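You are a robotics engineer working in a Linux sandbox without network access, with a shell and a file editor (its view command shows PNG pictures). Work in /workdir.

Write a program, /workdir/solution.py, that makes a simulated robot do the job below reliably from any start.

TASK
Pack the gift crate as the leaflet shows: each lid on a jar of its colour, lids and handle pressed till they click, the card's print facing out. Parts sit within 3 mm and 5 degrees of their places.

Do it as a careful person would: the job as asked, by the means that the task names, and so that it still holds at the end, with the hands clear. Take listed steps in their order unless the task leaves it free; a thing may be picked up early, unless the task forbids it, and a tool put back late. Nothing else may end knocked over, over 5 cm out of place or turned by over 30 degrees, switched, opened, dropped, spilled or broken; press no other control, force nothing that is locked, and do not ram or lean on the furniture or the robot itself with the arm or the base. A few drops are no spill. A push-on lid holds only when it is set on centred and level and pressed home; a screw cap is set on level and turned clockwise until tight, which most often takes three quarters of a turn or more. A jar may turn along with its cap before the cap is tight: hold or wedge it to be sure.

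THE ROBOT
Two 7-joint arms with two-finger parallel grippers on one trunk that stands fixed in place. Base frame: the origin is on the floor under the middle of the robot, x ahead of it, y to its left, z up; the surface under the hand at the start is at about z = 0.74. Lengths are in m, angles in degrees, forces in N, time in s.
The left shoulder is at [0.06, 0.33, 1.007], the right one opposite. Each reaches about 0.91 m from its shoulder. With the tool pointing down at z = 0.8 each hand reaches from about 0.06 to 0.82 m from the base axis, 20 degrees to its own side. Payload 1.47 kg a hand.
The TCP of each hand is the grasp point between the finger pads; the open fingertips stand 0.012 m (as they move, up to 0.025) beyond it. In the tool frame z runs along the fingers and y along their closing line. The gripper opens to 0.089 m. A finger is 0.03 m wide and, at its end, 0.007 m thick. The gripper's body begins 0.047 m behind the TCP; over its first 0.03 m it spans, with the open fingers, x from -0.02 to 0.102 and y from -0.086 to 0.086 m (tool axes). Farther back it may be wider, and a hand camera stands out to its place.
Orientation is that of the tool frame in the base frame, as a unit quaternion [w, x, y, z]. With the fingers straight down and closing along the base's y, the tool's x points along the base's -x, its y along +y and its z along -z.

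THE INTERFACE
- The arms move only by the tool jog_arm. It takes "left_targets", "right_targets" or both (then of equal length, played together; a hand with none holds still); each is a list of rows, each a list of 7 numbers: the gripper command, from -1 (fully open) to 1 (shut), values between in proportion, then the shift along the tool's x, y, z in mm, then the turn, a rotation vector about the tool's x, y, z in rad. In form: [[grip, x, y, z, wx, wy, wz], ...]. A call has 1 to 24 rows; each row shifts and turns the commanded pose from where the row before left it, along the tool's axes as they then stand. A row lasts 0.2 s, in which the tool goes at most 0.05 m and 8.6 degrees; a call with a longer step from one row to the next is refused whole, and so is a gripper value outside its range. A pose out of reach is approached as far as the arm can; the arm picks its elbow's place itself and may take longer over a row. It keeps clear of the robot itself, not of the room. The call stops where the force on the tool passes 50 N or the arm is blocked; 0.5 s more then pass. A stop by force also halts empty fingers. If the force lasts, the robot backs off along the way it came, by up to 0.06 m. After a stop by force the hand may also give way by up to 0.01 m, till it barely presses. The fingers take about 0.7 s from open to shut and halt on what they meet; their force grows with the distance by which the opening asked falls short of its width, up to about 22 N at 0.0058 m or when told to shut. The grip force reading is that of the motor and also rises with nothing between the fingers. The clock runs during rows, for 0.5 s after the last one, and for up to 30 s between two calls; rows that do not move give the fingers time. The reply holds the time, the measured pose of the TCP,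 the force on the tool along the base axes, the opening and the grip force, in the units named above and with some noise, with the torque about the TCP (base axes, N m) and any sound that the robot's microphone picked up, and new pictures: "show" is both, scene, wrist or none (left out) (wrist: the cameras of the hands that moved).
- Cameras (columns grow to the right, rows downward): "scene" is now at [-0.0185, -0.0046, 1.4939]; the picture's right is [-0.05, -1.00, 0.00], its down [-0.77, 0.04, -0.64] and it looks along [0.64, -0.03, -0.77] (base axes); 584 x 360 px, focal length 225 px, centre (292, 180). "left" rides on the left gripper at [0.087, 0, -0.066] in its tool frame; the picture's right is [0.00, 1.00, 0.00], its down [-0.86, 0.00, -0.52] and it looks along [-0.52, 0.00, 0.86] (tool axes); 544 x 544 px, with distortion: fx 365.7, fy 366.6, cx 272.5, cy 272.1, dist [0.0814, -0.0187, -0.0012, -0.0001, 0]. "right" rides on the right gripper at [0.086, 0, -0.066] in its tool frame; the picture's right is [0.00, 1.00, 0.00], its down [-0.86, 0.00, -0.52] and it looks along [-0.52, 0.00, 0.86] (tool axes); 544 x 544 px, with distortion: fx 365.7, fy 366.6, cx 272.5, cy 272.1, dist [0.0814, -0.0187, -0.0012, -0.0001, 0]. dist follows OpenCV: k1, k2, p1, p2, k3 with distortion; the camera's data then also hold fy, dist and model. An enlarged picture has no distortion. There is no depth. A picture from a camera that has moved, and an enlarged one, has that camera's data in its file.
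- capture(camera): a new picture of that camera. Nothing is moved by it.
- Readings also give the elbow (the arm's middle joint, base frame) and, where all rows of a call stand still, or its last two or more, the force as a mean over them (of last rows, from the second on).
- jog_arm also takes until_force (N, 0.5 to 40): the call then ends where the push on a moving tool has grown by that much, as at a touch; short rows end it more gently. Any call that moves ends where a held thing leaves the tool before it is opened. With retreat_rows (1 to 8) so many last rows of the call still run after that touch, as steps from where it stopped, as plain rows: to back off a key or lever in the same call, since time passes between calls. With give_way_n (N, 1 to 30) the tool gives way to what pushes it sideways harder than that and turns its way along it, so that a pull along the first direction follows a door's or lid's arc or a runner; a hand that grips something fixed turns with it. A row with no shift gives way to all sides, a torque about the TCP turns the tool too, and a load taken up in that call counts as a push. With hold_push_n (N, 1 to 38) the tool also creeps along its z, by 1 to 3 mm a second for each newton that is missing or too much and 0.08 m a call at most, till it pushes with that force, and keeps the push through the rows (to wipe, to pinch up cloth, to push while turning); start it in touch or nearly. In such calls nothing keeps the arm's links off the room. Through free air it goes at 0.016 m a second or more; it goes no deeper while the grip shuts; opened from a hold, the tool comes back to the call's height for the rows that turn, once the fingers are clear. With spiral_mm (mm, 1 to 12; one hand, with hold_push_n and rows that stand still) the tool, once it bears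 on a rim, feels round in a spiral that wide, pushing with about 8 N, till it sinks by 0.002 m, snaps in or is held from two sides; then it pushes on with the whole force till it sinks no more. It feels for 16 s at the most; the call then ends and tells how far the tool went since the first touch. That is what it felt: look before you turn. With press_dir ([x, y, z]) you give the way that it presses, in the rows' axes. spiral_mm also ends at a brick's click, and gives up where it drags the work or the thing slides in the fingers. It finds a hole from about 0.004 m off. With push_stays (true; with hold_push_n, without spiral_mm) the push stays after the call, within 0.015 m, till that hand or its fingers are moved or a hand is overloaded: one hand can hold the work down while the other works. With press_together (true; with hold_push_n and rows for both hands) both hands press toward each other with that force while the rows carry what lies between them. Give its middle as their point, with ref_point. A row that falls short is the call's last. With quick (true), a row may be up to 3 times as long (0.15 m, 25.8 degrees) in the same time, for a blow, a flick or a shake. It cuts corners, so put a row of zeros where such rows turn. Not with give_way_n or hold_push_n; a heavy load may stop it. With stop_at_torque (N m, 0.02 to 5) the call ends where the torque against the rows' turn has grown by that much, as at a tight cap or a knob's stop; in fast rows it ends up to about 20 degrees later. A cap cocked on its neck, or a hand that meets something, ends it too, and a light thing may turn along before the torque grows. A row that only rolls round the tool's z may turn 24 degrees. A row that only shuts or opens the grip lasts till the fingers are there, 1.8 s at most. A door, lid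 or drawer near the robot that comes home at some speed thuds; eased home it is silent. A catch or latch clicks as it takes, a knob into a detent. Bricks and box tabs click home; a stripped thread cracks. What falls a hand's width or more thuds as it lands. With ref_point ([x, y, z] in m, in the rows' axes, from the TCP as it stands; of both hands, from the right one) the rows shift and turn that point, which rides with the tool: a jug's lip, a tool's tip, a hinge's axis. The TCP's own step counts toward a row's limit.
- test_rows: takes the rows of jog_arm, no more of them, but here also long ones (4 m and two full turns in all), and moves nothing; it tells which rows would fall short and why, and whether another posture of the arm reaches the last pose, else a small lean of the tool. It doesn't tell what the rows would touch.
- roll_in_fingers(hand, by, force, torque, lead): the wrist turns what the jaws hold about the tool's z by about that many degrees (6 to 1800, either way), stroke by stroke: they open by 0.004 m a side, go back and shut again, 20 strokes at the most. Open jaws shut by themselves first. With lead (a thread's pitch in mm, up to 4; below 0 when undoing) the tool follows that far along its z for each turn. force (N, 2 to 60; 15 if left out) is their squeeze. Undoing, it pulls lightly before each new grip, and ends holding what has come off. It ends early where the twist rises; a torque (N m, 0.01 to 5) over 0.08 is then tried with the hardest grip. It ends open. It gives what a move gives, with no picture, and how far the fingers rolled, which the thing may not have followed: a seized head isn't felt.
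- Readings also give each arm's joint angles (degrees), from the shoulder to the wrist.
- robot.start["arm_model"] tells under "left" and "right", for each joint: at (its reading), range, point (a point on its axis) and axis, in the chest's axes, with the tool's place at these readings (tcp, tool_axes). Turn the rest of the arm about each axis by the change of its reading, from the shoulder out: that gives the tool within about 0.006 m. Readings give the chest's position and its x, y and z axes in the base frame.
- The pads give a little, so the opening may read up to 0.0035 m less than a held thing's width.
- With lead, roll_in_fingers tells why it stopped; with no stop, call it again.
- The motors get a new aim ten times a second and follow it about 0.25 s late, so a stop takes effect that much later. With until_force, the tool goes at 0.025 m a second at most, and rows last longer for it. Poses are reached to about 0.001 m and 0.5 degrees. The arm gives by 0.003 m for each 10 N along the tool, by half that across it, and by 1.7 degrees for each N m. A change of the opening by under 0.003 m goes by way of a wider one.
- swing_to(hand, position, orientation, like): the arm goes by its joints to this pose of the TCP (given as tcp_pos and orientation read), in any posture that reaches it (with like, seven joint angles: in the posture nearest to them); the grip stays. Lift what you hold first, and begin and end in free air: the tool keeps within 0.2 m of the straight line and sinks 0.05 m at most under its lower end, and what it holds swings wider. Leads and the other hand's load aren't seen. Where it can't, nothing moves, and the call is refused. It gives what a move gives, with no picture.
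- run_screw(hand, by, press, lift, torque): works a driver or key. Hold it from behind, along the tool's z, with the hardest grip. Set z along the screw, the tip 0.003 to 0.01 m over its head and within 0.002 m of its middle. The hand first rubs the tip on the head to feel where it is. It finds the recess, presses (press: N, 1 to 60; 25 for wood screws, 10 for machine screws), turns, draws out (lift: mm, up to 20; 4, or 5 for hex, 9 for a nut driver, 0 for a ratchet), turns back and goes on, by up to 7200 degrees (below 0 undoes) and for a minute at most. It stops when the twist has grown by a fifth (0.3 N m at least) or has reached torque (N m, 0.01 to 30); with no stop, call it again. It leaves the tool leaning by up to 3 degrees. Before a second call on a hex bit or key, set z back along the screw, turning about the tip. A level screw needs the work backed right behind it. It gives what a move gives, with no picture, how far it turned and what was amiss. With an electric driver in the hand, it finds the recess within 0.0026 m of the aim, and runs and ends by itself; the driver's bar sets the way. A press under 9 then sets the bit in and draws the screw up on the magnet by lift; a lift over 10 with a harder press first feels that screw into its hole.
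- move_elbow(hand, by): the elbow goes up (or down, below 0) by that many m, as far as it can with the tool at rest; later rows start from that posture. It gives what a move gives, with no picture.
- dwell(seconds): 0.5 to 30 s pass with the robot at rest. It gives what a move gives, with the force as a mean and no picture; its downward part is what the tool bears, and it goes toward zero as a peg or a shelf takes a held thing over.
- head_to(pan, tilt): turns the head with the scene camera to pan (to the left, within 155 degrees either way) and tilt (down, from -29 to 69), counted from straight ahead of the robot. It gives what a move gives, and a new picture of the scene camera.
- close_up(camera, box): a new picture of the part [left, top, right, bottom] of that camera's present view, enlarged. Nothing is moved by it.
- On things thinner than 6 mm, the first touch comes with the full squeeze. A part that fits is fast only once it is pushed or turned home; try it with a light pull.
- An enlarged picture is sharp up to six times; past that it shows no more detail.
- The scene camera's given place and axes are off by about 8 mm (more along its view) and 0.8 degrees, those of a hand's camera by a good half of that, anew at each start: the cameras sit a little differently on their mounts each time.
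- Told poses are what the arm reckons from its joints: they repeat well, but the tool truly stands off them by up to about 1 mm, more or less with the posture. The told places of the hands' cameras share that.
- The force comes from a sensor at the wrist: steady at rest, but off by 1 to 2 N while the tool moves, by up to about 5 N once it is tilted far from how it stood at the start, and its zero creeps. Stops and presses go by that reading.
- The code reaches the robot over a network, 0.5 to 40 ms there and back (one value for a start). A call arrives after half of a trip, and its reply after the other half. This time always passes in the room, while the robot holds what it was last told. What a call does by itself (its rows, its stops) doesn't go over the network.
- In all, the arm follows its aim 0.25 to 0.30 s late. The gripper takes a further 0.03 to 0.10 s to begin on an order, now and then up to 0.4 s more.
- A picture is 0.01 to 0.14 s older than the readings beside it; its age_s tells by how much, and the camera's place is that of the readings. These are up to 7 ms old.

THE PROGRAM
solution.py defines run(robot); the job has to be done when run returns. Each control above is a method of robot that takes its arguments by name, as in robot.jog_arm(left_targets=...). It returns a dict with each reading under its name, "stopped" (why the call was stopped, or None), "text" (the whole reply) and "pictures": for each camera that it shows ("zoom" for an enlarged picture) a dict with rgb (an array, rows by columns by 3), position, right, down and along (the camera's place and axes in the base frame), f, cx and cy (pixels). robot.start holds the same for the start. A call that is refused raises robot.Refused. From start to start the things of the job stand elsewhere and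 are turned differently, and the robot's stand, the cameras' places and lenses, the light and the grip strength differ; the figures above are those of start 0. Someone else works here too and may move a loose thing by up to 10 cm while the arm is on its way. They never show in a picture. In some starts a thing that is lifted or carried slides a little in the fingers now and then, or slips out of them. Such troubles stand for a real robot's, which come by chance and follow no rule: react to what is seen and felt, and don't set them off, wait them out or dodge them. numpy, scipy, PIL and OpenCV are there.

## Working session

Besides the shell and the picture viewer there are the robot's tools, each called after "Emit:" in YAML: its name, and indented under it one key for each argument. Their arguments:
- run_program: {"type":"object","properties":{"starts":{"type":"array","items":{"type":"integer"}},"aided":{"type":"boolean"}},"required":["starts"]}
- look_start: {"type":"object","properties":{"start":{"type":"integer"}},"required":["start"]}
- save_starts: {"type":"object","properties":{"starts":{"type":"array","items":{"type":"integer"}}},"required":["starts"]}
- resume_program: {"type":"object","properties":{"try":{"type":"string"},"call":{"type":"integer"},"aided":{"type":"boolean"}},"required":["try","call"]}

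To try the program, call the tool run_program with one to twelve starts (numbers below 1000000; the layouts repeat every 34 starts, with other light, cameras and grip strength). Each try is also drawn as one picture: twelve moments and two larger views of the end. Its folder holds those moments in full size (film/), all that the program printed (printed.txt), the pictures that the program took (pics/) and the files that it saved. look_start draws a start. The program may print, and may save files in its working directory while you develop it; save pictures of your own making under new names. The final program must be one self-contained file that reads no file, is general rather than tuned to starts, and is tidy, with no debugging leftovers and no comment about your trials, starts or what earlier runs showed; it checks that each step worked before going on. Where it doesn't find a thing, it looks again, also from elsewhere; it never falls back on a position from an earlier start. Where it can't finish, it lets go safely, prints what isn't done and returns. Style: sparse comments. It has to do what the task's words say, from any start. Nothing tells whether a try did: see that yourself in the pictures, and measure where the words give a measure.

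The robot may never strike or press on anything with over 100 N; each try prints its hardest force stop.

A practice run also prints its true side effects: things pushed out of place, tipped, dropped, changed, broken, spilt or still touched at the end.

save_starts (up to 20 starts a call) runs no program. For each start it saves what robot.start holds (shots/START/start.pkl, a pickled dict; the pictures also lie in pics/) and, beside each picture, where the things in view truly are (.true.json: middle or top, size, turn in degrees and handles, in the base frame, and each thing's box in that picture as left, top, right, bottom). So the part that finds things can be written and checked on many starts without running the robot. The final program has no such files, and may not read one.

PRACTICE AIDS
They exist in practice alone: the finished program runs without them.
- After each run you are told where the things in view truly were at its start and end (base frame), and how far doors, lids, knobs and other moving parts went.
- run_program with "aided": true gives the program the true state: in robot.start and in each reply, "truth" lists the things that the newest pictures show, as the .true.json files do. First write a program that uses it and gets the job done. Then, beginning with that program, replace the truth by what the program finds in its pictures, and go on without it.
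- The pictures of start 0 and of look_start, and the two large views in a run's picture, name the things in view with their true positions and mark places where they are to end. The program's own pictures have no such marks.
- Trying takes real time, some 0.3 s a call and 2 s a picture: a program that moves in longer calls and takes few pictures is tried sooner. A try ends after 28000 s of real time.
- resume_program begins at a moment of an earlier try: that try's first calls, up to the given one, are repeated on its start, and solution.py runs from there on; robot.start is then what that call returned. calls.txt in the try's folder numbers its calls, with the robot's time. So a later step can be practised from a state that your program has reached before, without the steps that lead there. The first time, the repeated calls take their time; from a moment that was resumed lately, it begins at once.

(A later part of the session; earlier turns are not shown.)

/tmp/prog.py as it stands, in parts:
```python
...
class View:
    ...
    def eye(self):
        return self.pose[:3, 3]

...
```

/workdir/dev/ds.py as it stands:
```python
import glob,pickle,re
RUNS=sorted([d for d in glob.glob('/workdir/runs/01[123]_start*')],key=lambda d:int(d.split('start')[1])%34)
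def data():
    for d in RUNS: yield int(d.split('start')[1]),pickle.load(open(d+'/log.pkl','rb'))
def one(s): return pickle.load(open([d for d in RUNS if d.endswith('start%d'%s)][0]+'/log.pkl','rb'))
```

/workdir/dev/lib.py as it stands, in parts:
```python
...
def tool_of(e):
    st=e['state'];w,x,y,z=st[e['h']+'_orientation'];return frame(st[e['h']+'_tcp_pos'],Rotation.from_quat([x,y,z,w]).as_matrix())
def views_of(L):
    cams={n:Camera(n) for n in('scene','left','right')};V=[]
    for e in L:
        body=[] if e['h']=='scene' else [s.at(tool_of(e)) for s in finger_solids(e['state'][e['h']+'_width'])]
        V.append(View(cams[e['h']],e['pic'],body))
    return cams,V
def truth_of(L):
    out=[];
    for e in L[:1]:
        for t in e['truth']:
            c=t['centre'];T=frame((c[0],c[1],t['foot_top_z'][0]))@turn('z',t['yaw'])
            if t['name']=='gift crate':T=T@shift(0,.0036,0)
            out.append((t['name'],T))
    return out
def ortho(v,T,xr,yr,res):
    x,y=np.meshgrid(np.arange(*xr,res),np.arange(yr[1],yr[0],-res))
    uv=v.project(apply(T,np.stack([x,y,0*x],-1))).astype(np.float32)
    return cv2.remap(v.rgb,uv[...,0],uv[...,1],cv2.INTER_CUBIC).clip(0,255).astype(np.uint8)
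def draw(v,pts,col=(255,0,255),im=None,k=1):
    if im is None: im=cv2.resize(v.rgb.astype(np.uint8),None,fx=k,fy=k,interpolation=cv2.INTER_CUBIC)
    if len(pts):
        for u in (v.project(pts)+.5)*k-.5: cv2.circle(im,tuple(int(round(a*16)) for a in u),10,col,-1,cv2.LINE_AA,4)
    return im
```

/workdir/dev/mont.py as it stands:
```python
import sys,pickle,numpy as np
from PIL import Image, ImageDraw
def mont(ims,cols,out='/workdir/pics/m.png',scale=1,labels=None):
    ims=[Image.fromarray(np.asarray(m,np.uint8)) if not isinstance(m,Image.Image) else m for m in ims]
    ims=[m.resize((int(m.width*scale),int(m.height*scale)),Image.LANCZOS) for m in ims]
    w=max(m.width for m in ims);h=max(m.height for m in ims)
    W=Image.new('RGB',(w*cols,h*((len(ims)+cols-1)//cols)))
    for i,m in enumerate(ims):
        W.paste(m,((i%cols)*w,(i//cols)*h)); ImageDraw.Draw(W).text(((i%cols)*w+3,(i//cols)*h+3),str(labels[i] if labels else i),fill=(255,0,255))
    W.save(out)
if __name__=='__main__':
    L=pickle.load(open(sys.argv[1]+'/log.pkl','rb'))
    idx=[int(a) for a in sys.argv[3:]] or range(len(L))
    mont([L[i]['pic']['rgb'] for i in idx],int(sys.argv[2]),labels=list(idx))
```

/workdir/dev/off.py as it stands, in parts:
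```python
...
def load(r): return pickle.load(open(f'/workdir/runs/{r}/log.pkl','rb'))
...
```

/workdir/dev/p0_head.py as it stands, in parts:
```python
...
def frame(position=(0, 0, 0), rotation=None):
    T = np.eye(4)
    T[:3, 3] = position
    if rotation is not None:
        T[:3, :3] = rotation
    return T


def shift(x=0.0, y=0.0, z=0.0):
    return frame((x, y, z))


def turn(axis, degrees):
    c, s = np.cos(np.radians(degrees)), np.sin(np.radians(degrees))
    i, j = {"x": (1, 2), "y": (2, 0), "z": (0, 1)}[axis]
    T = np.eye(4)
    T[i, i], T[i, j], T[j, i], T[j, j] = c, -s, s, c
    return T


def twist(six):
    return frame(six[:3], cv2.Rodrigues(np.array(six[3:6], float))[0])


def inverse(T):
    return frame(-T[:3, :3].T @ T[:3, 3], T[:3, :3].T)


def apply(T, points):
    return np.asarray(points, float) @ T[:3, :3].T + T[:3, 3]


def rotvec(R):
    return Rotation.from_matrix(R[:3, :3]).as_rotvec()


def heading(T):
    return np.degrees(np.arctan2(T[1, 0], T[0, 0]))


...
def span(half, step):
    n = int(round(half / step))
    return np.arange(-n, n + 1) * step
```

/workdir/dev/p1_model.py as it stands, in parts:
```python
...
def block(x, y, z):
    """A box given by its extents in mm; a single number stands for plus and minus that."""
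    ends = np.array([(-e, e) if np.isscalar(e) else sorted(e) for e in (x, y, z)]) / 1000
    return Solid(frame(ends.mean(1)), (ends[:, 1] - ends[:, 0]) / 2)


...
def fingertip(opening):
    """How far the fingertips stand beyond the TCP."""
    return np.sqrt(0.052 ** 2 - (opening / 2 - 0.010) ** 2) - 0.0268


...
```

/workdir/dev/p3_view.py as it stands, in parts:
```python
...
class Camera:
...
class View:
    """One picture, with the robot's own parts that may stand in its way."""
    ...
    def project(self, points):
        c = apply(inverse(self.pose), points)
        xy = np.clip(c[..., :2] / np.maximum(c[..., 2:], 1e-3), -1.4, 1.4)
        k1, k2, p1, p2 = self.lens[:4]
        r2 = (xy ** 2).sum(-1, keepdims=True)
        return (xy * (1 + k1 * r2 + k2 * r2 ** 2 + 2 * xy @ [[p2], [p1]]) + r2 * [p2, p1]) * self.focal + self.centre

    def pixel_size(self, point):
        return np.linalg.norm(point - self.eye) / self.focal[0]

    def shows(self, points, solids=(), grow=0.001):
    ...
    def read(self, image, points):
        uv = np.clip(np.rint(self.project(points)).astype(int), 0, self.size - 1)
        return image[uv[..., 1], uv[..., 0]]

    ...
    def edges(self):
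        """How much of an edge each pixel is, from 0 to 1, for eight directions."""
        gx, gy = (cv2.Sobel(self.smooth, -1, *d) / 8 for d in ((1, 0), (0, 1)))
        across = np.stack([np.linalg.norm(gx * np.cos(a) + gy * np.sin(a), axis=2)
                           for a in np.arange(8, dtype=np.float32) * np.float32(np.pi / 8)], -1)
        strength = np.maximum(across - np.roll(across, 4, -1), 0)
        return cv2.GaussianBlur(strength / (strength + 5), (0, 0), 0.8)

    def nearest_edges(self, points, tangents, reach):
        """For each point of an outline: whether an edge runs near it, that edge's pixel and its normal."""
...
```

```bash
cd /workdir/dev; cat > p4_shape.py <<'E'


# ---------------------------------------------------------------- the things of the job

def polyline(*corners, spacing=4.0):
    """Points and directions along lines between corners given in mm."""
    out = []
    for a, b in zip(np.array(corners[:-1], float), np.array(corners[1:], float)):
        length = np.linalg.norm(b - a)
        at = np.linspace(2, length - 2, max(1, int(round(length / spacing)))) if length > 6 else [length / 2]
        out += [np.r_[(a + s * (b - a) / length) / 1000, (b - a) / length] for s in at]
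    return np.array(out)


def rectangle(x, y, z, spacing=4.0):
    (x0, x1), (y0, y1) = [(-e, e) if np.isscalar(e) else e for e in (x, y)]
    return polyline((x0, y0, z), (x1, y0, z), (x1, y1, z), (x0, y1, z), (x0, y0, z), spacing=spacing)


def circle(radius, z, count=48):
    a = np.arange(count) * 2 * np.pi / count
    return np.c_[radius * np.cos(a) / 1000, radius * np.sin(a) / 1000, 0 * a + z / 1000, -np.sin(a), np.cos(a), 0 * a]


@dataclass
class Shape:
    """Origin in the middle of the underside, x along the length, z up."""
    solids: list
    lines: list

    def at(self, T):
        return [s.at(T) for s in self.solids]

    def outline(self, T, view, others=()):
        """The points and directions, in the shape's axes, of the edges that the view can show."""
        lines = np.vstack(self.lines)
        points = apply(T, lines[:, :3])
        seen = view.shows(points, others) & view.shows(points, self.at(T), -0.0006)
        return lines[seen, :3], lines[seen, 3:]


CRATE = Shape(
    solids=[block(100, 68, (0, 7)), block(45, (-77, -68), (0, 26))]
    + [s for k in (1, -1) for s in (block(100.5, (62 * k, 68.6 * k), (0, 48)), block((93.9 * k, 100.5 * k), 68, (0, 48)),
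                                    block((100 * k, 114 * k), 14, (0, 40)))],
    lines=[rectangle(100.5, 68.6, 48), rectangle(93.9, 62.0, 48)])
E
cat > p5_fit.py <<'E'


# ---------------------------------------------------------------- fitting shapes to pictures

def search(shape, T, views, others=(), x=0.0, y=0.0, z=0.0, spins=(0.0,), axis="z"):
    """The pose near T whose outline lies best on edges, and how well (0 to 1)."""
    step = 1.5 * min(view.pixel_size(T[:3, 3]) for view in views)
    step = max(step, max(x, y, z) / 25)
    shifts = np.stack(np.meshgrid(span(x, step), span(y, step), span(z, 2 * step)), -1).reshape(-1, 3)
    outlines = [shape.outline(T, view, others) for view in views]
    best = 0.0, T
    for spin in spins:
        turned, total, count = T @ turn(axis, spin), 0.0, 0
        for view, (points, tangents) in zip(views, outlines):
            every = 1 + len(points) // 90
            points, tangents = apply(turned, points[::every]), tangents[::every] @ turned[:3, :3].T
            if len(points):
                nx, ny = view.normals(points, tangents).T
                way = np.rint(np.arctan2(ny, nx) * 8 / np.pi).astype(int) % 8
                uv = np.rint(view.project(points + (shifts @ T[:3, :3].T)[:, None])).astype(int).clip(0, view.size - 1)
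                total, count = total + view.edges[uv[..., 1], uv[..., 0], way].sum(1), count + len(points)
        if count and total.max() / count > best[0]:
            best = total.max() / count, T @ frame(shifts[total.argmax()]) @ turn(axis, spin)
    return best[1], best[0]


@dataclass
class Matches:
    """Outline points of a shape and the edges found for them in one view."""
    view: View
    points: np.ndarray
    pixels: np.ndarray
    normals: np.ndarray
    sought: int

    def errors(self, T):
        return ((self.view.project(apply(T, self.points)) - self.pixels) * self.normals).sum(1)


def match(shape, T, view, others, reach):
    points, tangents = shape.outline(T, view, others)
    if not len(points):
        return Matches(view, points, np.zeros((0, 2)), np.zeros((0, 2)), 0)
    found, pixels, normals = view.nearest_edges(apply(T, points), tangents @ T[:3, :3].T, reach)
    return Matches(view, points[found], pixels[found], normals[found], len(points))


def freedom(shifts, turns):
    """How far a pose may be off: along its axes in mm, about them in degrees."""
    return np.r_[np.broadcast_to(shifts, 3) / 1000, np.radians(np.broadcast_to(turns, 3))]


STANDING = freedom((10, 10, 0.1), (0.02, 0.02, 10))
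MOUNTING = freedom(5, 0.6)


def solve(errors, count):
    """Least squares that gives little weight to stray edges; the unknowns are counted in their freedoms."""
    def residuals(p):
        e = errors(p)
        return np.r_[np.sign(e) * np.sqrt(np.log1p((e / 0.6) ** 2)) * 0.6, p]
    return least_squares(residuals, np.zeros(count), method="lm", max_nfev=15 * count).x


def fit(shape, T, views, others=(), free=STANDING, reaches=(3, 2, 1.5)):
    """The pose refined on the edges, the share of the outline that they bear out, and its number of points."""
    for reach in reaches:
        matches = [match(shape, T, view, others, reach) for view in views]
        T = T @ twist(free * solve(lambda p: np.concatenate([m.errors(T @ twist(free * p)) for m in matches]), 6))
    sought = sum(m.sought for m in matches)
    return T, sum((np.abs(m.errors(T)) < 1).sum() for m in matches) / max(sought, 1), sought


def calibrate(camera, views, crate, others=(), free=STANDING):
    """Finds how the camera sits, and the crate's pose with it, from views of the crate's rim."""
    loose = freedom(10, 1.5)
    starts = [fit(CRATE, search(CRATE, crate, [view], others, 0.024, 0.024, 0.012, span(3, 1))[0], [view], others, loose)
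              for view in views]
    views = [view for view, start in zip(views, starts) if start[1] > 0.45]
    poses = [start[0] for start in starts if start[1] > 0.45]

    def errors(p):
        camera.error = MOUNTING * p[:6] + before
        return np.concatenate([m.errors(crate @ twist(free * p[6:])) for m in matches] + [before / MOUNTING])

    for first in (True, False):
        before = camera.error.copy()
        matches = [match(CRATE, T, view, others, 2) for view, T in zip(views, poses)]
        p = least_squares(lambda p: np.r_[errors(p), p[:6] + before / MOUNTING, p[6:] / 3], np.zeros(12), loss="soft_l1").x
        errors(p)
        crate = crate @ twist(free * p[6:])
        poses = [fit(CRATE, crate, [view], others, freedom(1, 0.2))[0] for view in views]
    return crate, [np.median(np.abs(m.errors(crate))) for m in matches]
E
cat > t1.py <<'E'
from lib import *
out={}
for s,L in data():
    cams,V=views_of(L);tr=truth_of(L);C=tr[0][1];t=time.time();line=f'{s:2d}'
    Cs=[]
    for n,vs in(('right',V[5:9]),('left',V[11:15])):
        C2,res=calibrate(cams[n],vs,C@shift(.008,-.006)@turn('z',1))
        d=inverse(C)@C2;Cs.append(C2)
        line+=f' | {np.round(d[:2,3]*1e3,1)} {heading(d):.1f} e{np.round(cams[n].error[:3]*1e3,1)} {np.round(np.degrees(cams[n].error[3:]),1)} r{np.round(res,1)}'
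    print(line,f'{time.time()-t:.1f}s',flush=True)
    out[s]=dict(left=cams['left'].error,right=cams['right'].error,crate=Cs)
pickle.dump(out,open('cal.pkl','wb'))
E
python3 t1.py
```

```text
 0 | [-0.7 -0.7] -0.3 e[ 0.3 -5.9  9.3] [-0.1 -0.1  0.8] r[0.2 0.2 0.1 0.2] | [-0.8 -1.1] 0.1 e[ 6.4  3.3 -6.3] [-0.6 -0.  -0.2] r[0.3 0.3 0.3 0.3] 10.2s
 1 | [-0.   2.1] 0.8 e[-1.3  6.1  0.9] [-0.4  0.5 -0.3] r[0.2 0.2 0.2 0.2] | [-0.8  1.3] 0.3 e[-1.3 -2.4 -0.8] [0.9 0.2 0.1] r[0.2 0.2 0.2 0.2] 10.1s
 2 | [0.  0.7] -1.8 e[ 5.6 -0.1  7.5] [-0.4 -0.5  1.3] r[0.3 0.2 0.2 0.3] | [-0.1  1. ] -0.3 e[ 1.4  4.8 11.2] [-0.7  0.3 -0.3] r[0.4 0.4 0.3 0.4] 10.8s
 3 | [-0.8  1.4] -0.2 e[4.2 1.2 9.2] [-0.2  0.1  0.5] r[0.2 0.2 0.2 0.3] | [-1.2  0.3] -0.5 e[-0.2 -4.2  4.2] [-0.6 -0.4  0.3] r[0.4 0.4 0.3 0.2] 10.4s
 4 | [0.6 0.3] 0.8 e[1.4 0.9 8.4] [-0.3  0.4 -0.3] r[0.2 0.3 0.3 0.3] | [-0.5  1.4] 0.2 e[ 0.2 -7.  -2.7] [ 0.3 -0.4 -0.2] r[0.2 0.4 0.3 0.2] 10.2s
 5 | [1.6 0.2] 0.1 e[ -0.6   1.8 -13.5] [-0.2  0.3 -0.3] r[0.4 0.2 0.2 0.3] | [0.8 1.1] -0.5 e[ 6.7  1.6 -3.8] [ 0.1 -0.1  0. ] r[0.3 0.4 0.3 0.2] 10.2s
 6 | [-1.  -2.6] 0.0 e[ 1.4 -0.4 -4.6] [-0.1  0.2  0.1] r[0.2 0.3 0.3 0.3] | [ 0.2 -0.3] 0.3 e[-5.2 -2.3 -3.5] [0.2 0.2 0. ] r[0.2 0.4 0.2 0.3] 10.9s
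 7 | [ 1.3 -0.2] 0.3 e[-0.1  1.7  7.1] [-0.   0.6 -0.3] r[0.2 0.2 0.2 0.3] | [ 0.6 -0.2] -0.0 e[-0.9  2.4 -0.5] [ 0.6 -0.1 -0.4] r[0.4 0.3 0.4 0.3] 10.5s
 8 | [ 0.4 -0.8] 0.1 e[-0.6 -2.5 -7.1] [-0.1  0.1 -0.1] r[0.3 0.3 0.3 0.4] | [-0.5  0.1] -0.5 e[ 0.4 -2.5 -8.8] [ 0.  -1.   0.9] r[0.5 0.6 0.4 0.5] 11.0s
 9 | [-0.7 -0.3] 0.5 e[-1.  -0.9  3.8] [ 0.1  0.2 -0.5] r[0.3 0.2 0.3 0.3] | [ 0.6 -0.7] -1.0 e[ 1.4 -2.2  2.3] [-0.2 -0.1  0.5] r[0.3 0.3 0.4 0.2] 9.8s
44 | [-1.   2.4] -0.5 e[1.7 1.5 4.2] [ 0.  -0.1 -0.3] r[0.5 0.3 0.3 0.3] | [-0.7 -0.6] 0.2 e[ 1.1 -3.3  0.5] [ 0.1  0.5 -0.2] r[0.6 0.4 0.4 0.5] 8.9s
45 | [ 0.4 -0. ] -0.5 e[-2.1  5.5 12.3] [-0.3 -0.2  1. ] r[0.3 0.4 0.4 0.5] | [0.2 0.6] -0.1 e[ 6.1 -3.  -2.4] [ 0.2 -0.5  0.1] r[0.3 0.4 0.2 0.2] 9.2s
46 | [0.6 1.9] -0.8 e[ 1.1  0.6 -0.5] [-0.3 -0.4  0.4] r[0.3 0.1 0.2 0.2] | [1.2 2.5] -0.3 e[-4.5 -5.3 -5.7] [-0.1  0.  -0.3] r[0.3 0.4 0.3 0.2] 9.2s
47 | [1.  1.5] -0.7 e[-0.2 -2.5  1.6] [-1.  -1.   0.3] r[0.7 0.3 0.4 0.7] | [0.1 0.9] -0.7 e[5.2 2.  3. ] [-0.5 -0.6 -0.1] r[0.3 0.4 0.3 0.4] 9.4s
14 | [0.5 2.8] 0.3 e[4.8 0.2 1.8] [-0.8  0.5 -0.3] r[0.3 0.2 0.2 0.5] | [-1.4  2.7] 0.9 e[-1.7 -1.2 -4.6] [-0.1  0.5 -0.4] r[0.1 0.9 0.3 0.5] 8.9s
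49 | [-2.1 -1. ] -0.0 e[-2.1  0.8  2.5] [0.1 0.1 0.4] r[0.3 0.3 0.2 0.3] | [0.1 0.9] -0.8 e[ 5.8  1.7 -9. ] [0.2 0.1 0.2] r[0.2 0.2 0.2 0.2] 10.7s
50 | [ 0.4 -1.4] 0.1 e[-0.6 -0.2 -3.5] [-0.1  0.1 -0. ] r[0.3 0.4 0.2 0.3] | [0.5 0.1] -0.8 e[-1.2 -2.2  7.7] [-0.6  0.1  0.4] r[0.2 0.2 0.1 0.1] 9.1s
51 | [ 1.6 -0.2] 0.1 e[ 3.2 -1.5 -2.8] [ 0.   0.6 -0.7] r[0.3 0.2 0.3 0.4] | [0.7 0.1] -0.6 e[ 0.8 -7.5  0.4] [-0.4 -0.3  0.2] r[1.  0.6 0.4 0.7] 9.3s
52 | [0.9 1. ] -0.9 e[-3.6 -5.6  0.8] [-0.3 -0.3  0.8] r[0.2 0.3 0.2 0.4] | [0.  0.2] 0.4 e[ -2.2  -2.9 -12.7] [-0.3 -0.1  0.3] r[0.3 0.3 0.3 0.2] 10.0s
53 | [-0.3 -0.6] 0.4 e[ 0.6 -1.7 11.7] [ 0.   0.2 -0.1] r[0.2 0.3 0.3 0.5] | [ 0.8 -0.3] 0.2 e[2.1 0.9 3. ] [-0.5  0.2 -0.4] r[0.2 0.2 0.2 0.2] 10.0s
```

```bash
cd /workdir/dev; cat >> lib.py <<'E'
def calibrated(s,L=None):
    L=L or one(s);cams,V=views_of(L);c=pickle.load(open('/workdir/dev/cal.pkl','rb'))[s]
    for n in cams: cams[n].error=c.get(n,np.zeros(6))
    return L,cams,V,c['crate']
E
cat > t2.py <<'E'
from lib import *
ims=[]
for s,i in((0,6),(3,12),(45,9),(14,15)):
    L,cams,V,C=calibrated(s);v=V[i];T=tool_of(L[i]);w=L[i]['state'][L[i]['h']+'_width']*500;tip=fingertip(w/500)*1000
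    pts=[]
    for k in(1,-1):
        pts+=[polyline((15,k*w,tip-40),(15,k*w,tip),(-15,k*w,tip),(-15,k*w,tip-40),spacing=2),polyline((15,k*(w+7),tip-40),(15,k*(w+7),tip),(15,k*w,tip),spacing=2)]
    v.rgb=255*(v.rgb/255)**.55
    im=draw(v,apply(T,np.vstack(pts)[:,:3]),k=3)
    ims.append(np.hstack([im[930:,:480],im[930:,-480:]]));print(w,tip)
mont(ims,2)
E
python3 t2.py
```

```text
44.4 12.19538434225261
44.4 12.19538434225261
44.35 12.239435190586454
44.4 12.19538434225261
```

View /workdir/pics/m.png

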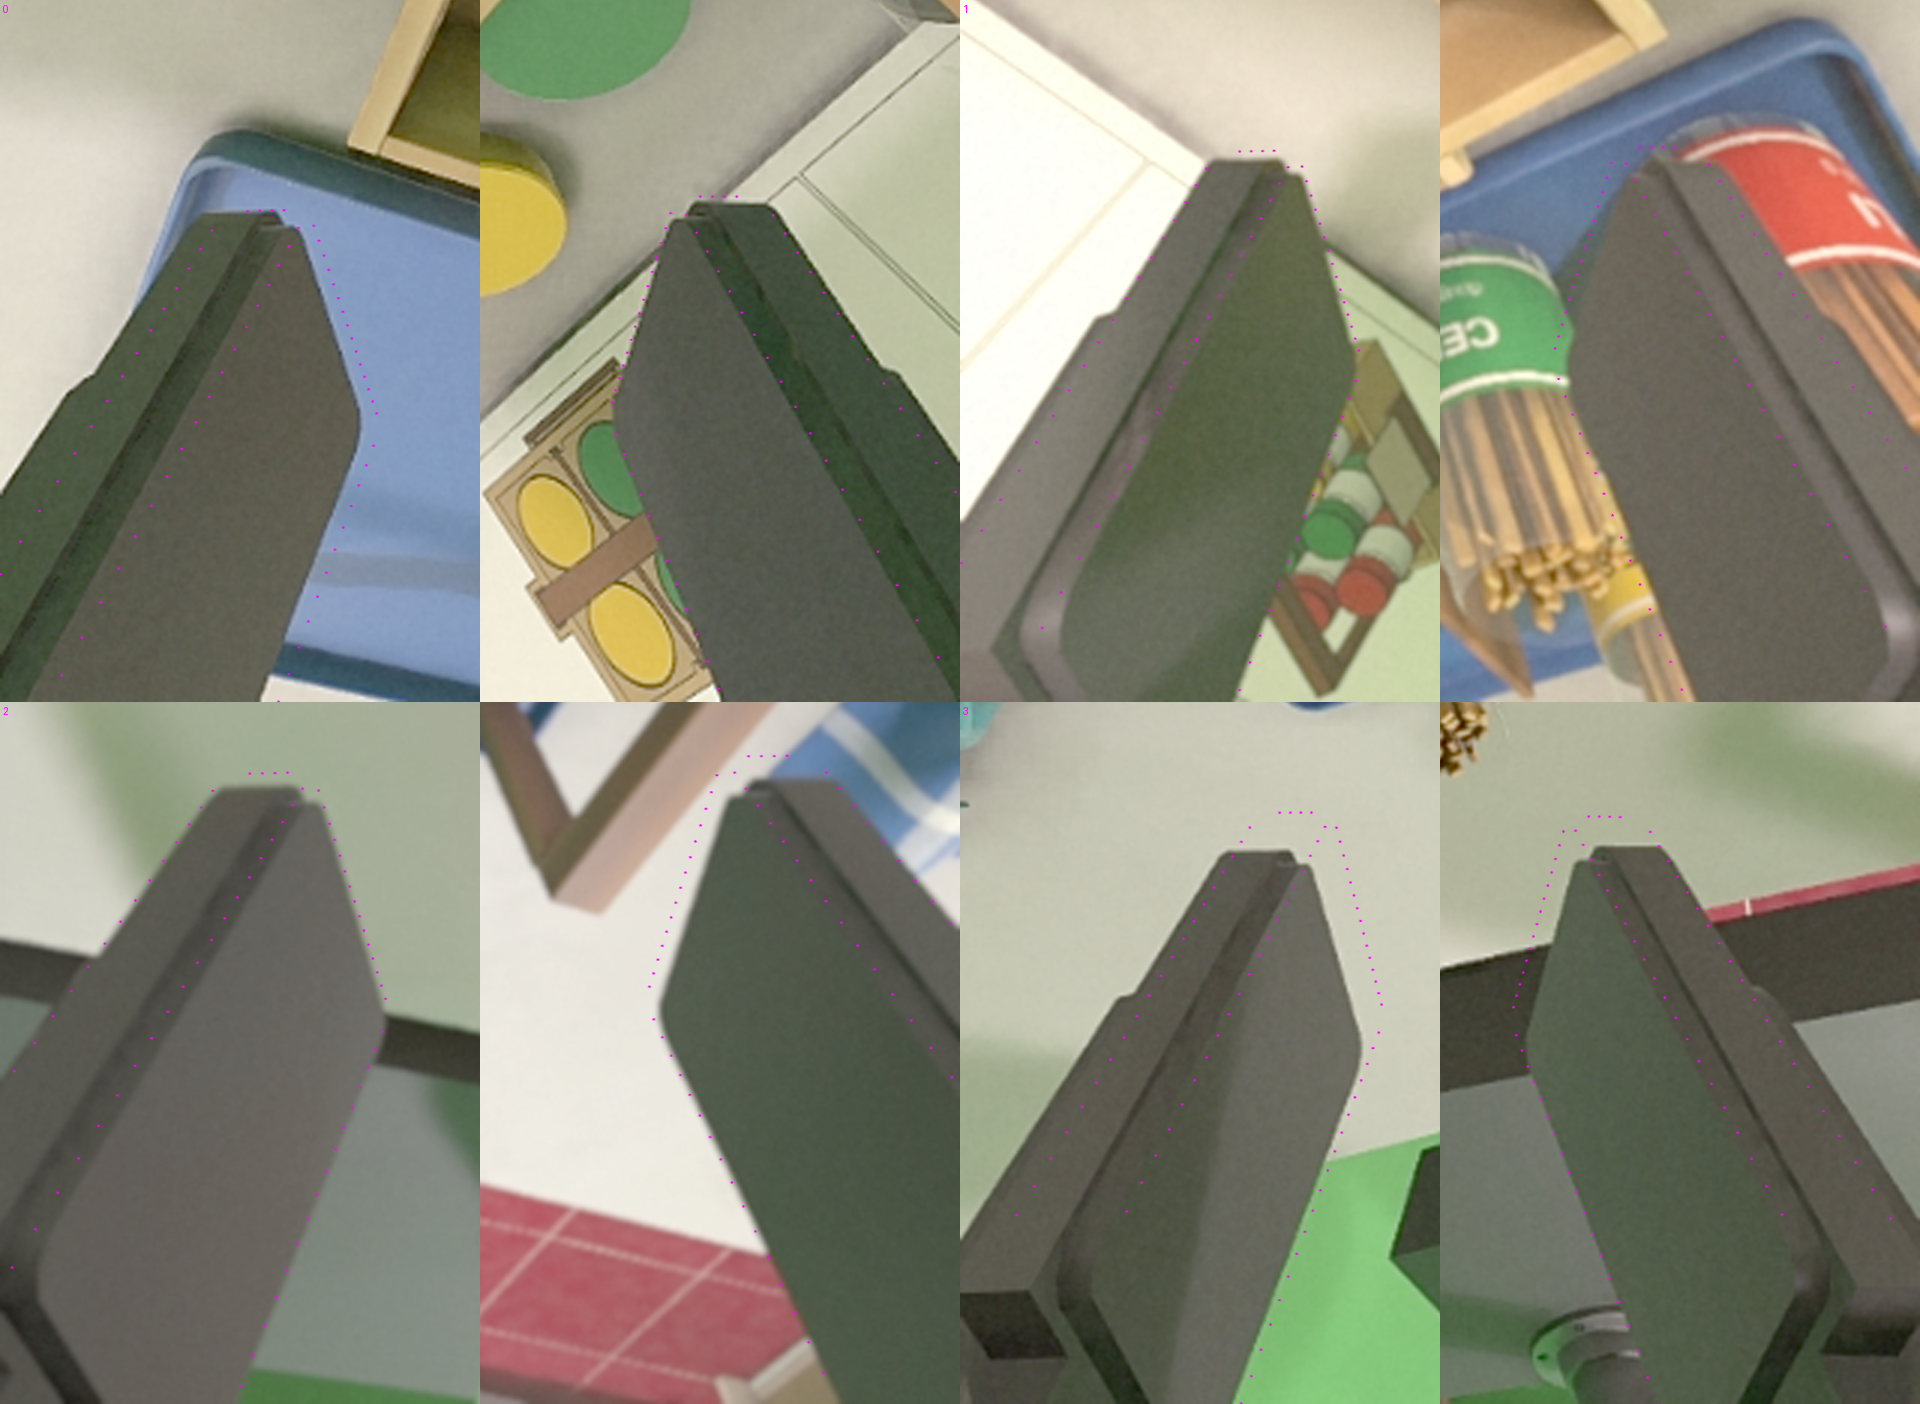

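```bash
cd /workdir/dev; cat > t3.py <<'E'
from lib import *
def pads(q):
    w=44.4;a,b,c,d,dw=q
    out=[]
    for k in(1,-1):
        y=k*(w+dw)
        out+=[polyline((12,y,a),(-12,y,a),spacing=1.5),polyline((b,y,9),(b,y,-22),spacing=1.5),polyline((15,k*c,12),(15,k*c,-2),spacing=1),polyline((15,k*(w+1),d),(15,k*(w+9),d),spacing=1)]
    return Shape([],out)
q=np.array([11.5,-14.5,53.,11.5,0])
D=[]
for s,L in data():
    L,cams,V,C=calibrated(s,L)
    for n,idx,c in(('right',range(5,9),C[0]),('left',range(11,15),C[1])):
        if (s,n) in((1,'left'),(14,'left')):idx=idx[:3]
        cm=[match(CRATE,fit(CRATE,c,[V[i]],(),freedom(1,.2))[0],V[i],(),2) for i in idx];pm=[]
        for i in idx:
            V[i].body=[];T=tool_of(L[i]);P=pads(q)
            T1,sc=search(P,T,[V[i]],(),.004,.004,.004);T1,sup,_=fit(P,T1,[V[i]],(),freedom(3,1.5))
            lines=np.vstack(P.lines);seen=V[i].shows(apply(T1,lines[:,:3]))
            f,px,nn=V[i].nearest_edges(apply(T1,lines[:,:3]),lines[:,3:]@T1[:3,:3].T,3)
            pm.append((V[i],T,np.where(f&seen)[0],px[f&seen],nn[f&seen],sup))
        for m in cm: m.view.__dict__.pop('edges',None);m.view.smooth=m.view.rgb=None
        D.append((s,n,cams[n],c,cm,pm,cams[n].error.copy(),V[idx[0]].focal.copy()))
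pickle.dump([(s,n,c,[(m.view.told,m.view.lens,m.view.centre,m.points,m.pixels,m.normals) for m in cm],[p[1:] for p in pm],e,f) for s,n,cam,c,cm,pm,e,f in D],open('/tmp/t3.pkl','wb'))
print(np.round([[p[5] for p in d[5]] for d in D],2).T)
E
python3 t3.py; cat > t4.py <<'E'
from lib import *
exec(open('t3.py').read().split('q=np')[0].split('import *')[1])
D=pickle.load(open('/tmp/t3.pkl','rb'))
def mk(told,lens,centre,f,cam):
    v=View.__new__(View);v.told,v.lens,v.centre,v.focal,v.camera=told,lens,centre,f,cam;return v
def res(d,p,g,sep=False):
    s,n,c,cm,pm,e,f=d;cam=Camera(n);cam.error=e+p[:6]*MOUNTING;T=c@twist(p[6:12]*freedom((10,10,.1),(.02,.02,10)));r=[];r2=[]
    P=np.vstack(pads(g[:5]).lines)[:,:3]
    for (told,lens,centre,pts,px,nn),(To,ii,px2,nn2,_) in zip(cm,pm):
        v=mk(told,lens,centre+p[13:15]*FF*3,f*(1+p[12]*FF*.01),cam)
        k=np.abs(pts[:,0])/.1005>np.abs(pts[:,1])/.0686
        pts=pts+g[5]*1e-3*np.array([0,0,1])
        r.append(((v.project(apply(T,pts))-px)*nn).sum(1));r2.append(((v.project(apply(To,P[ii]))-px2)*nn2).sum(1))
    if sep:return np.concatenate(r),np.concatenate(r2)
    return np.r_[np.concatenate(r),np.concatenate(r2)*.7,p[12:]*.3,p[6:12]*.3]
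for FF in(0,1):
  g=np.array([11.5,-14.5,53.,11.5,0,0]);P=np.zeros((len(D),15))
  for it in range(7):
    H=np.eye(6)*1e-3;H[5,5]=1e9;b=np.zeros(6);keep=[]
    for d,p in zip(D,P):
        r=res(d,p,g);w=1/np.sqrt(1+(r/(.7 if it>1 else 3))**2)
        J=np.array([(res(d,p+1e-4*np.eye(15)[k],g)-r)/1e-4 for k in range(15)]).T*w[:,None]
        G=np.array([(res(d,p,g+1e-4*np.eye(6)[k])-r)/1e-4 for k in range(6)]).T*w[:,None];r=r*w
        A=np.linalg.inv(J.T@J+1e-6*np.eye(15));H+=G.T@G-G.T@J@A@J.T@G;b+=G.T@r-G.T@J@A@J.T@r;keep.append((A,J,G,r))
    dg=-np.linalg.solve(H,b);g=g+dg
    for p,(A,J,G,r) in zip(P,keep): p-=A@J.T@(r+G@dg)
  print('FF',FF,g);R=np.array([[np.median(abs(x)) for x in res(d,p,g,True)] for d,p in zip(D,P)]);print(R.mean(0),R.max(0))
  E=np.array([d[5]+p[:6]*MOUNTING for d,p in zip(D,P)])*np.r_[[1e3]*3,[57.3]*3];print('err mean',E.mean(0),'sd',E.std(0))
  print('f%,cx,cy',(P[:,12:]*[1,3,3]).mean(0),(P[:,12:]*[1,3,3]).std(0))
  Cs=[d[2]@twist(p[6:12]*freedom((10,10,.1),(.02,.02,10))) for d,p in zip(D,P)]
  X=np.array([[*(inverse(a)@b)[:2,3]*1e3,heading(inverse(a)@b)] for a,b in zip(Cs[::2],Cs[1::2])]);print('L-R sd',X.std(0),abs(X).max(0))
E
python3 t4.py
```

```text
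FF 0 [ 12.5968 -17.4408  52.0527  10.0871   1.2877   0.    ]
[0.2942 1.5236] [0.6446 3.6779]
err mean [ 0.5853 -0.4504  0.0819 -0.1412  0.0443 -0.0142] sd [2.9109 3.1423 6.3616 0.3299 0.2974 0.3398]
f%,cx,cy [0. 0. 0.] [0. 0. 0.]
L-R sd [0.9076 1.1744 0.4469] [2.0765 3.0596 0.9521]
FF 1 [ 12.7692 -17.7189  52.3055  10.1146   1.5887   0.    ]
[0.2859 1.4769] [0.6699 3.5478]
err mean [ 0.5912 -0.6068 -0.7653 -0.2353  0.0264 -0.0196] sd [2.9555 3.1766 6.5563 0.4081 0.3961 0.375 ]
f%,cx,cy [ 0.3923 -0.1247  0.4348] [0.4775 1.3186 1.9526]
L-R sd [0.9309 1.1773 0.4875] [2.0951 3.0945 1.0837]Traceback (most recent call last):
  File "/workdir/dev/t3.py", line 25, in <module>
    print(np.round([[p[5] for p in d[5]] for d in D],2).T)
          ~~~~~~~~^^^^^^^^^^^^^^^^^^^^^^^^^^^^^^^^^^^^^
    return _wrapfunc(a, 'round', decimals=decimals, out=out)
    return _wrapit(obj, method, *args, **kwds)
    conv = _array_converter(obj)
ValueError: setting an array element with a sequence. The requested array has an inhomogeneous shape after 1 dimensions. The detected shape was (40,) + inhomogeneous part.
```

```bash
cd /workdir/dev; cat > t2.py <<'E'
from lib import *
A=[];B=[]
for s,L in data():
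    L,cams,V,C=calibrated(s,L)
    for i in(5,7,9,10,11,13,15,16):
        v=V[i];T=tool_of(L[i])
        for k in(1,-1):
            F=T@frame((0,k*.0444,0),np.array([[1,0,0],[0,0,1],[0,1,0]]).T)
            A.append(ortho(v,F,(-.025,.025),(-.035,.02),.0001).mean(2))
            F=T@frame((.015,0,0),np.array([[0,k,0],[0,0,1],[1,0,0]]).T)
            B.append(ortho(v,F,(.035,.07),(-.035,.02),.0001).mean(2))
def show(A,x0):
    m=np.mean([np.clip((a-50)/60,0,1) for a in A],0);im=np.dstack([m*255]*3).astype(np.uint8)
    im[np.abs(m-.5)<.02]=(255,0,0)
    for x in range(0,im.shape[1],50): im[:,x,1]=200;cv2.putText(im,str(x0+x//10),(x,12),0,.4,(255,0,255))
    for y in range(0,im.shape[0],50): im[y,:,1]=200;cv2.putText(im,str(20-y//10),(0,y),0,.4,(255,0,255))
    return im
mont([show(A,-25),show(B,35)],2,scale=1.3)
E
python3 t2.py
```

```text
(no output)
```

View /workdir/pics/m.png

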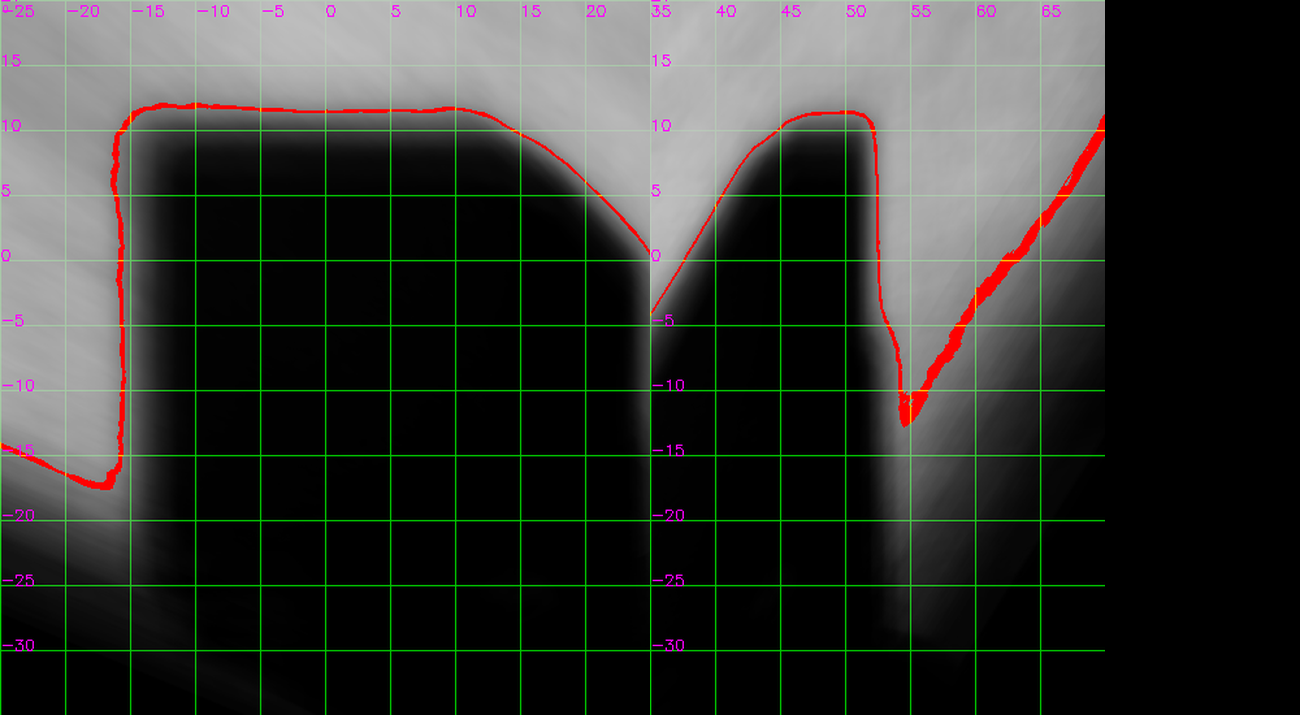

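```bash
cd /workdir/dev; python3 - <<'E'
s=open('t3.py').read()
s=s.replace("q=np.array([11.5,-14.5,53.,11.5,0])","q=np.array([11.3,-15.2,52.2,11.2,0])").replace("polyline((12,y,a),(-12,y,a),spacing=1.5),polyline((b,y,9),(b,y,-22),spacing=1.5),polyline((15,k*c,12),(15,k*c,-2),spacing=1),polyline((15,k*(w+1),d),(15,k*(w+9),d),spacing=1)","polyline((12,y,a),(-14,y,a),spacing=1.5),polyline((b,y,10),(b,y,-17),spacing=1.5),polyline((15,k*c,12),(15,k*c,-4),spacing=1),polyline((15,k*(w),d),(15,k*(w+8.5),d),spacing=1)")
s=s.replace("pm.append(","f&=np.abs(((V[i].project(apply(T1,lines[:,:3]))-px)*nn).sum(1))<2\n            pm.append(")
s=s.replace("print(np.round([[p[5] for p in d[5]] for d in D],2).T)","print(np.round([min(p[5] for p in d[5]) for d in D],2))")
open('t3.py','w').write(s)
s=open('t4.py').read()
s=s.replace("np.concatenate(r),np.concatenate(r2)*.7","np.concatenate(r)*.3,np.concatenate(r2)*.5").replace("(.7 if it>1 else 3)","(.5 if it>3 else 30)").replace("[11.5,-14.5,53.,11.5,0,0]","[11.3,-15.2,52.2,11.2,0,0]")
open('t4.py','w').write(s)
E
python3 t3.py; python3 t4.py
```

```text
[0.75 0.75 0.81 0.81 0.63 0.7  0.74 0.69 0.71 0.76 0.86 0.73 0.76 0.81 0.81 0.69 0.79 0.69 0.72 0.77 0.81 0.7  0.68 0.78 0.81 0.75 0.72 0.79 0.75 0.81 0.7  0.89 0.72 0.79 0.75 0.76 0.76 0.74 0.71
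 0.84]
FF 0 [ 12.5772 -17.7586  51.9491   9.9377   1.4239   0.    ]
[0.3181 1.5105] [0.7228 3.2642]
err mean [ 0.5842 -0.3747 -0.1055 -0.1463  0.0454 -0.0215] sd [2.9902 3.1376 6.4136 0.329  0.2572 0.2964]
f%,cx,cy [0. 0. 0.] [0. 0. 0.]
L-R sd [0.9042 1.1897 0.2148] [2.0908 3.1218 0.4905]
FF 1 [ 12.2069 -17.7638  52.4888   9.709    1.777    0.    ]
[0.311  1.4786] [0.6924 3.171 ]
err mean [ 0.6076 -0.5007 -2.0612 -0.4096  0.0194 -0.0151] sd [3.0258 3.1691 6.5862 0.3632 0.3933 0.3209]
f%,cx,cy [ 0.8709 -0.1637  1.6084] [0.4173 1.4125 1.7734]
L-R sd [0.9285 1.188  0.2259] [2.1042 3.1436 0.4649]
```

```bash
cd /workdir/dev; cat > t2.py <<'E'
from lib import *
import json
for s in(0,3,45):
    L=one(s);cams,V=views_of(L)
    print(s,[np.round((inverse(tool_of(L[i]))@V[i].told)[:3,3]*1e3,1).tolist() for i in range(5,11)])
S=pickle.load(open('/workdir/shots/3/start.pkl','rb'));print({k:v for k,v in S['pictures']['right'].items() if k!='rgb'})
D=pickle.load(open('/tmp/t3.pkl','rb'))
exec(open('t3.py').read().split('q=np')[0].split('import *')[1])
L,cams,V,C=calibrated(3);ims=[]
for i,p in zip(range(5,7),D[6][4]):
    im=cv2.resize(V[i].rgb.astype(np.uint8),None,fx=3,fy=3,interpolation=cv2.INTER_CUBIC)
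    for u in (p[2]+.5)*3-.5: cv2.circle(im,tuple(int(round(a)) for a in u),1,(255,0,255),-1)
    ims.append(np.hstack([im[930:1530,:480],im[930:1530,-480:]]))
mont(ims,2)
E
python3 t2.py
```

```text
0 [[85.8, -1.2, -66.7], [87.3, -0.6, -66.8], [87.4, 0.9, -67.0], [85.4, 0.8, -66.7], [85.7, -0.6, -66.7], [85.9, -0.7, -67.0]]
3 [[87.7, -0.1, -66.7], [86.3, 0.9, -66.9], [85.1, 0.5, -67.0], [86.6, -1.2, -66.9], [87.3, 0.1, -66.7], [87.8, 0.1, -66.3]]
45 [[86.8, -0.2, -65.8], [86.9, -0.5, -66.1], [88.3, -0.1, -66.4], [87.3, 0.6, -66.1], [86.3, 0.2, -66.1], [86.5, 0.3, -66.3]]
{'position': array([ 0.3213, -0.2203,  1.1212]), 'right': array([-0.0005,  1.    , -0.0004]), 'down': array([0.8561, 0.0007, 0.517 ]), 'along': array([ 0.517 , -0.    , -0.8561]), 'f': 365.7, 'cx': 272.5, 'cy': 272.1, 'fy': 366.6, 'dist': array([ 0.0814, -0.0187, -0.0012, -0.0001,  0.    ]), 'model': 'radial', 'age_s': 0.022}
```

View /workdir/pics/m.png

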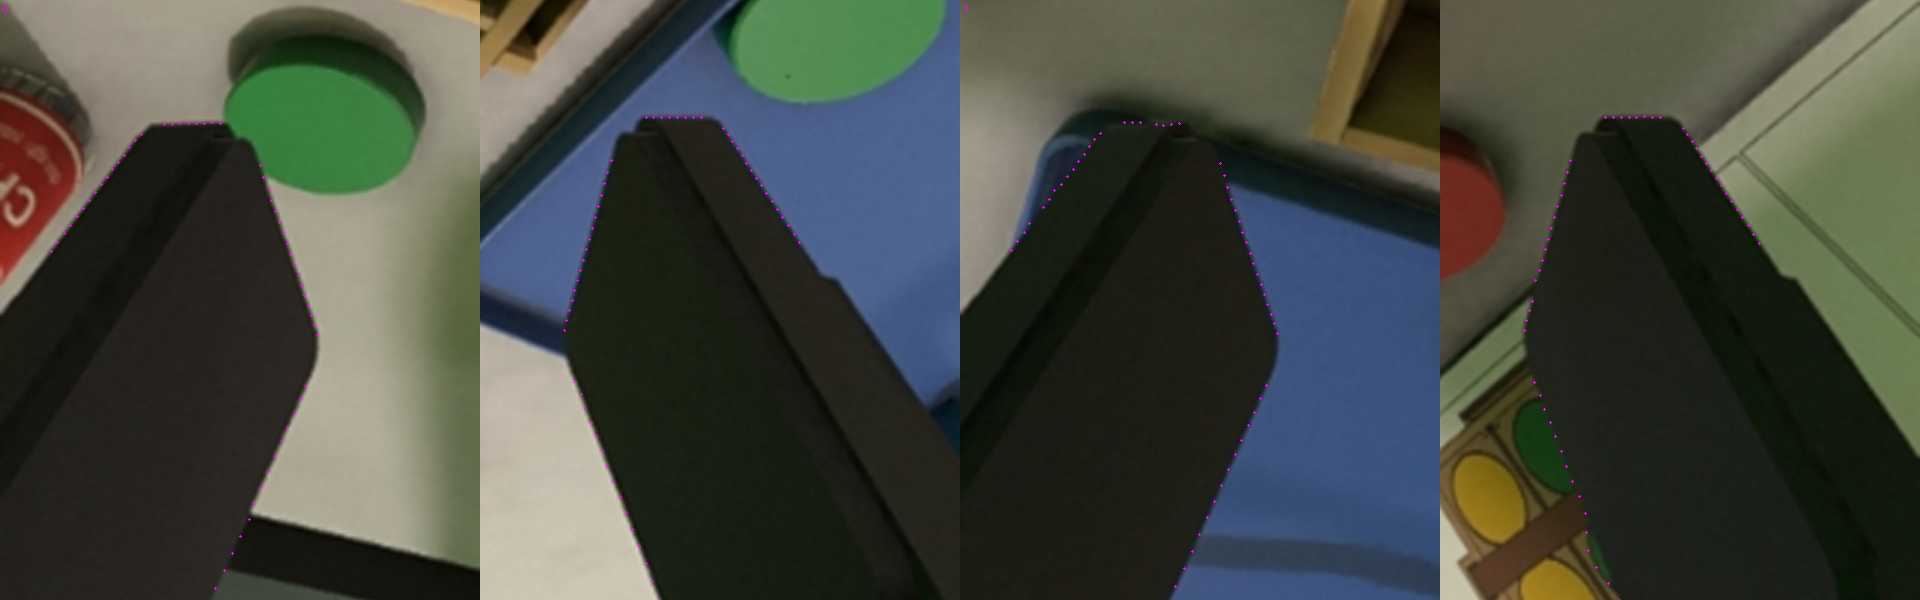

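```bash
cd /workdir/dev; cat > t2.py <<'E'
from lib import *
for s,L in list(data())[:8]:
    cams,V=views_of(L);line=f'{s} '
    for idx in(range(5,11),range(11,17)):
        A=np.vstack([np.c_[tool_of(L[i])[:3,:3],np.eye(3)[:,:2]] for i in idx]);b=np.concatenate([V[i].told[:3,3]-tool_of(L[i])[:3,3] for i in idx])
        x=np.linalg.lstsq(A,b,rcond=None)[0];R=np.array([rotvec(inverse(tool_of(L[i]))@V[i].told@turn('z',-90)) for i in idx])
        line+=f'{np.round(x*1e3,1)} res {np.abs(A@x-b).max()*1e3:.2f} rot sd {np.round(np.degrees(R.std(0)),2)} | '
    print(line)
E
python3 t2.py; cat ../runs/012_start3/calls.txt | sed -n 8,16p | cut -c1-200
```

```text
0 [ 86.4   0.1 -66.8  -1.    0.6] res 0.30 rot sd [0.06 0.03 0.02] | [ 86.4   0.1 -66.3  -0.3   0.1] res 0.49 rot sd [0.04 0.04 0.04] | 
1 [ 87.1   0.1 -66.2   1.1  -0.3] res 0.22 rot sd [0.11 0.06 0.04] | [ 86.5   0.1 -66.3   0.4   0.1] res 0.20 rot sd [0.08 0.08 0.03] | 
2 [ 86.2   0.1 -66.7   0.2  -0.8] res 0.27 rot sd [0.07 0.1  0.08] | [ 86.4   0.  -66.3   0.1  -0.2] res 0.48 rot sd [0.1  0.09 0.07] | 
3 [ 86.4   0.  -66.8   1.1   0.4] res 0.31 rot sd [0.06 0.06 0.05] | [ 86.4   0.1 -66.2   0.2   0.2] res 0.24 rot sd [0.04 0.08 0.04] | 
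4 [ 86.4  -0.  -66.6  -0.6   0.2] res 0.54 rot sd [0.07 0.06 0.03] | [ 86.4  -0.1 -66.2  -0.2  -0.2] res 0.33 rot sd [0.06 0.06 0.05] | 
5 [ 84.7   0.1 -63.6  -0.7   0.1] res 0.47 rot sd [0.1  0.14 0.05] | [ 86.3   0.1 -66.2  -0.   -0.1] res 0.44 rot sd [0.1  0.14 0.05] | 
6 [ 86.4   0.  -66.8  -0.8   0.8] res 0.45 rot sd [0.04 0.04 0.04] | [ 86.5   0.  -66.3  -0.2   0.1] res 0.24 rot sd [0.08 0.07 0.05] | 
7 [ 86.4  -0.  -66.8  -0.6  -0.9] res 0.28 rot sd [0.04 0.06 0.04] | [ 86.4  -0.1 -66.4  -0.1  -0.2] res 0.55 rot sd [0.05 0.05 0.06] | 
8 6.8 s close_up
9 10.4 s jog_arm
10 10.4 s capture
11 13.4 s jog_arm
12 13.4 s capture
13 16.0 s jog_arm
14 16.0 s capture
15 21.5 s jog_arm
16 24.0 s jog_arm
```

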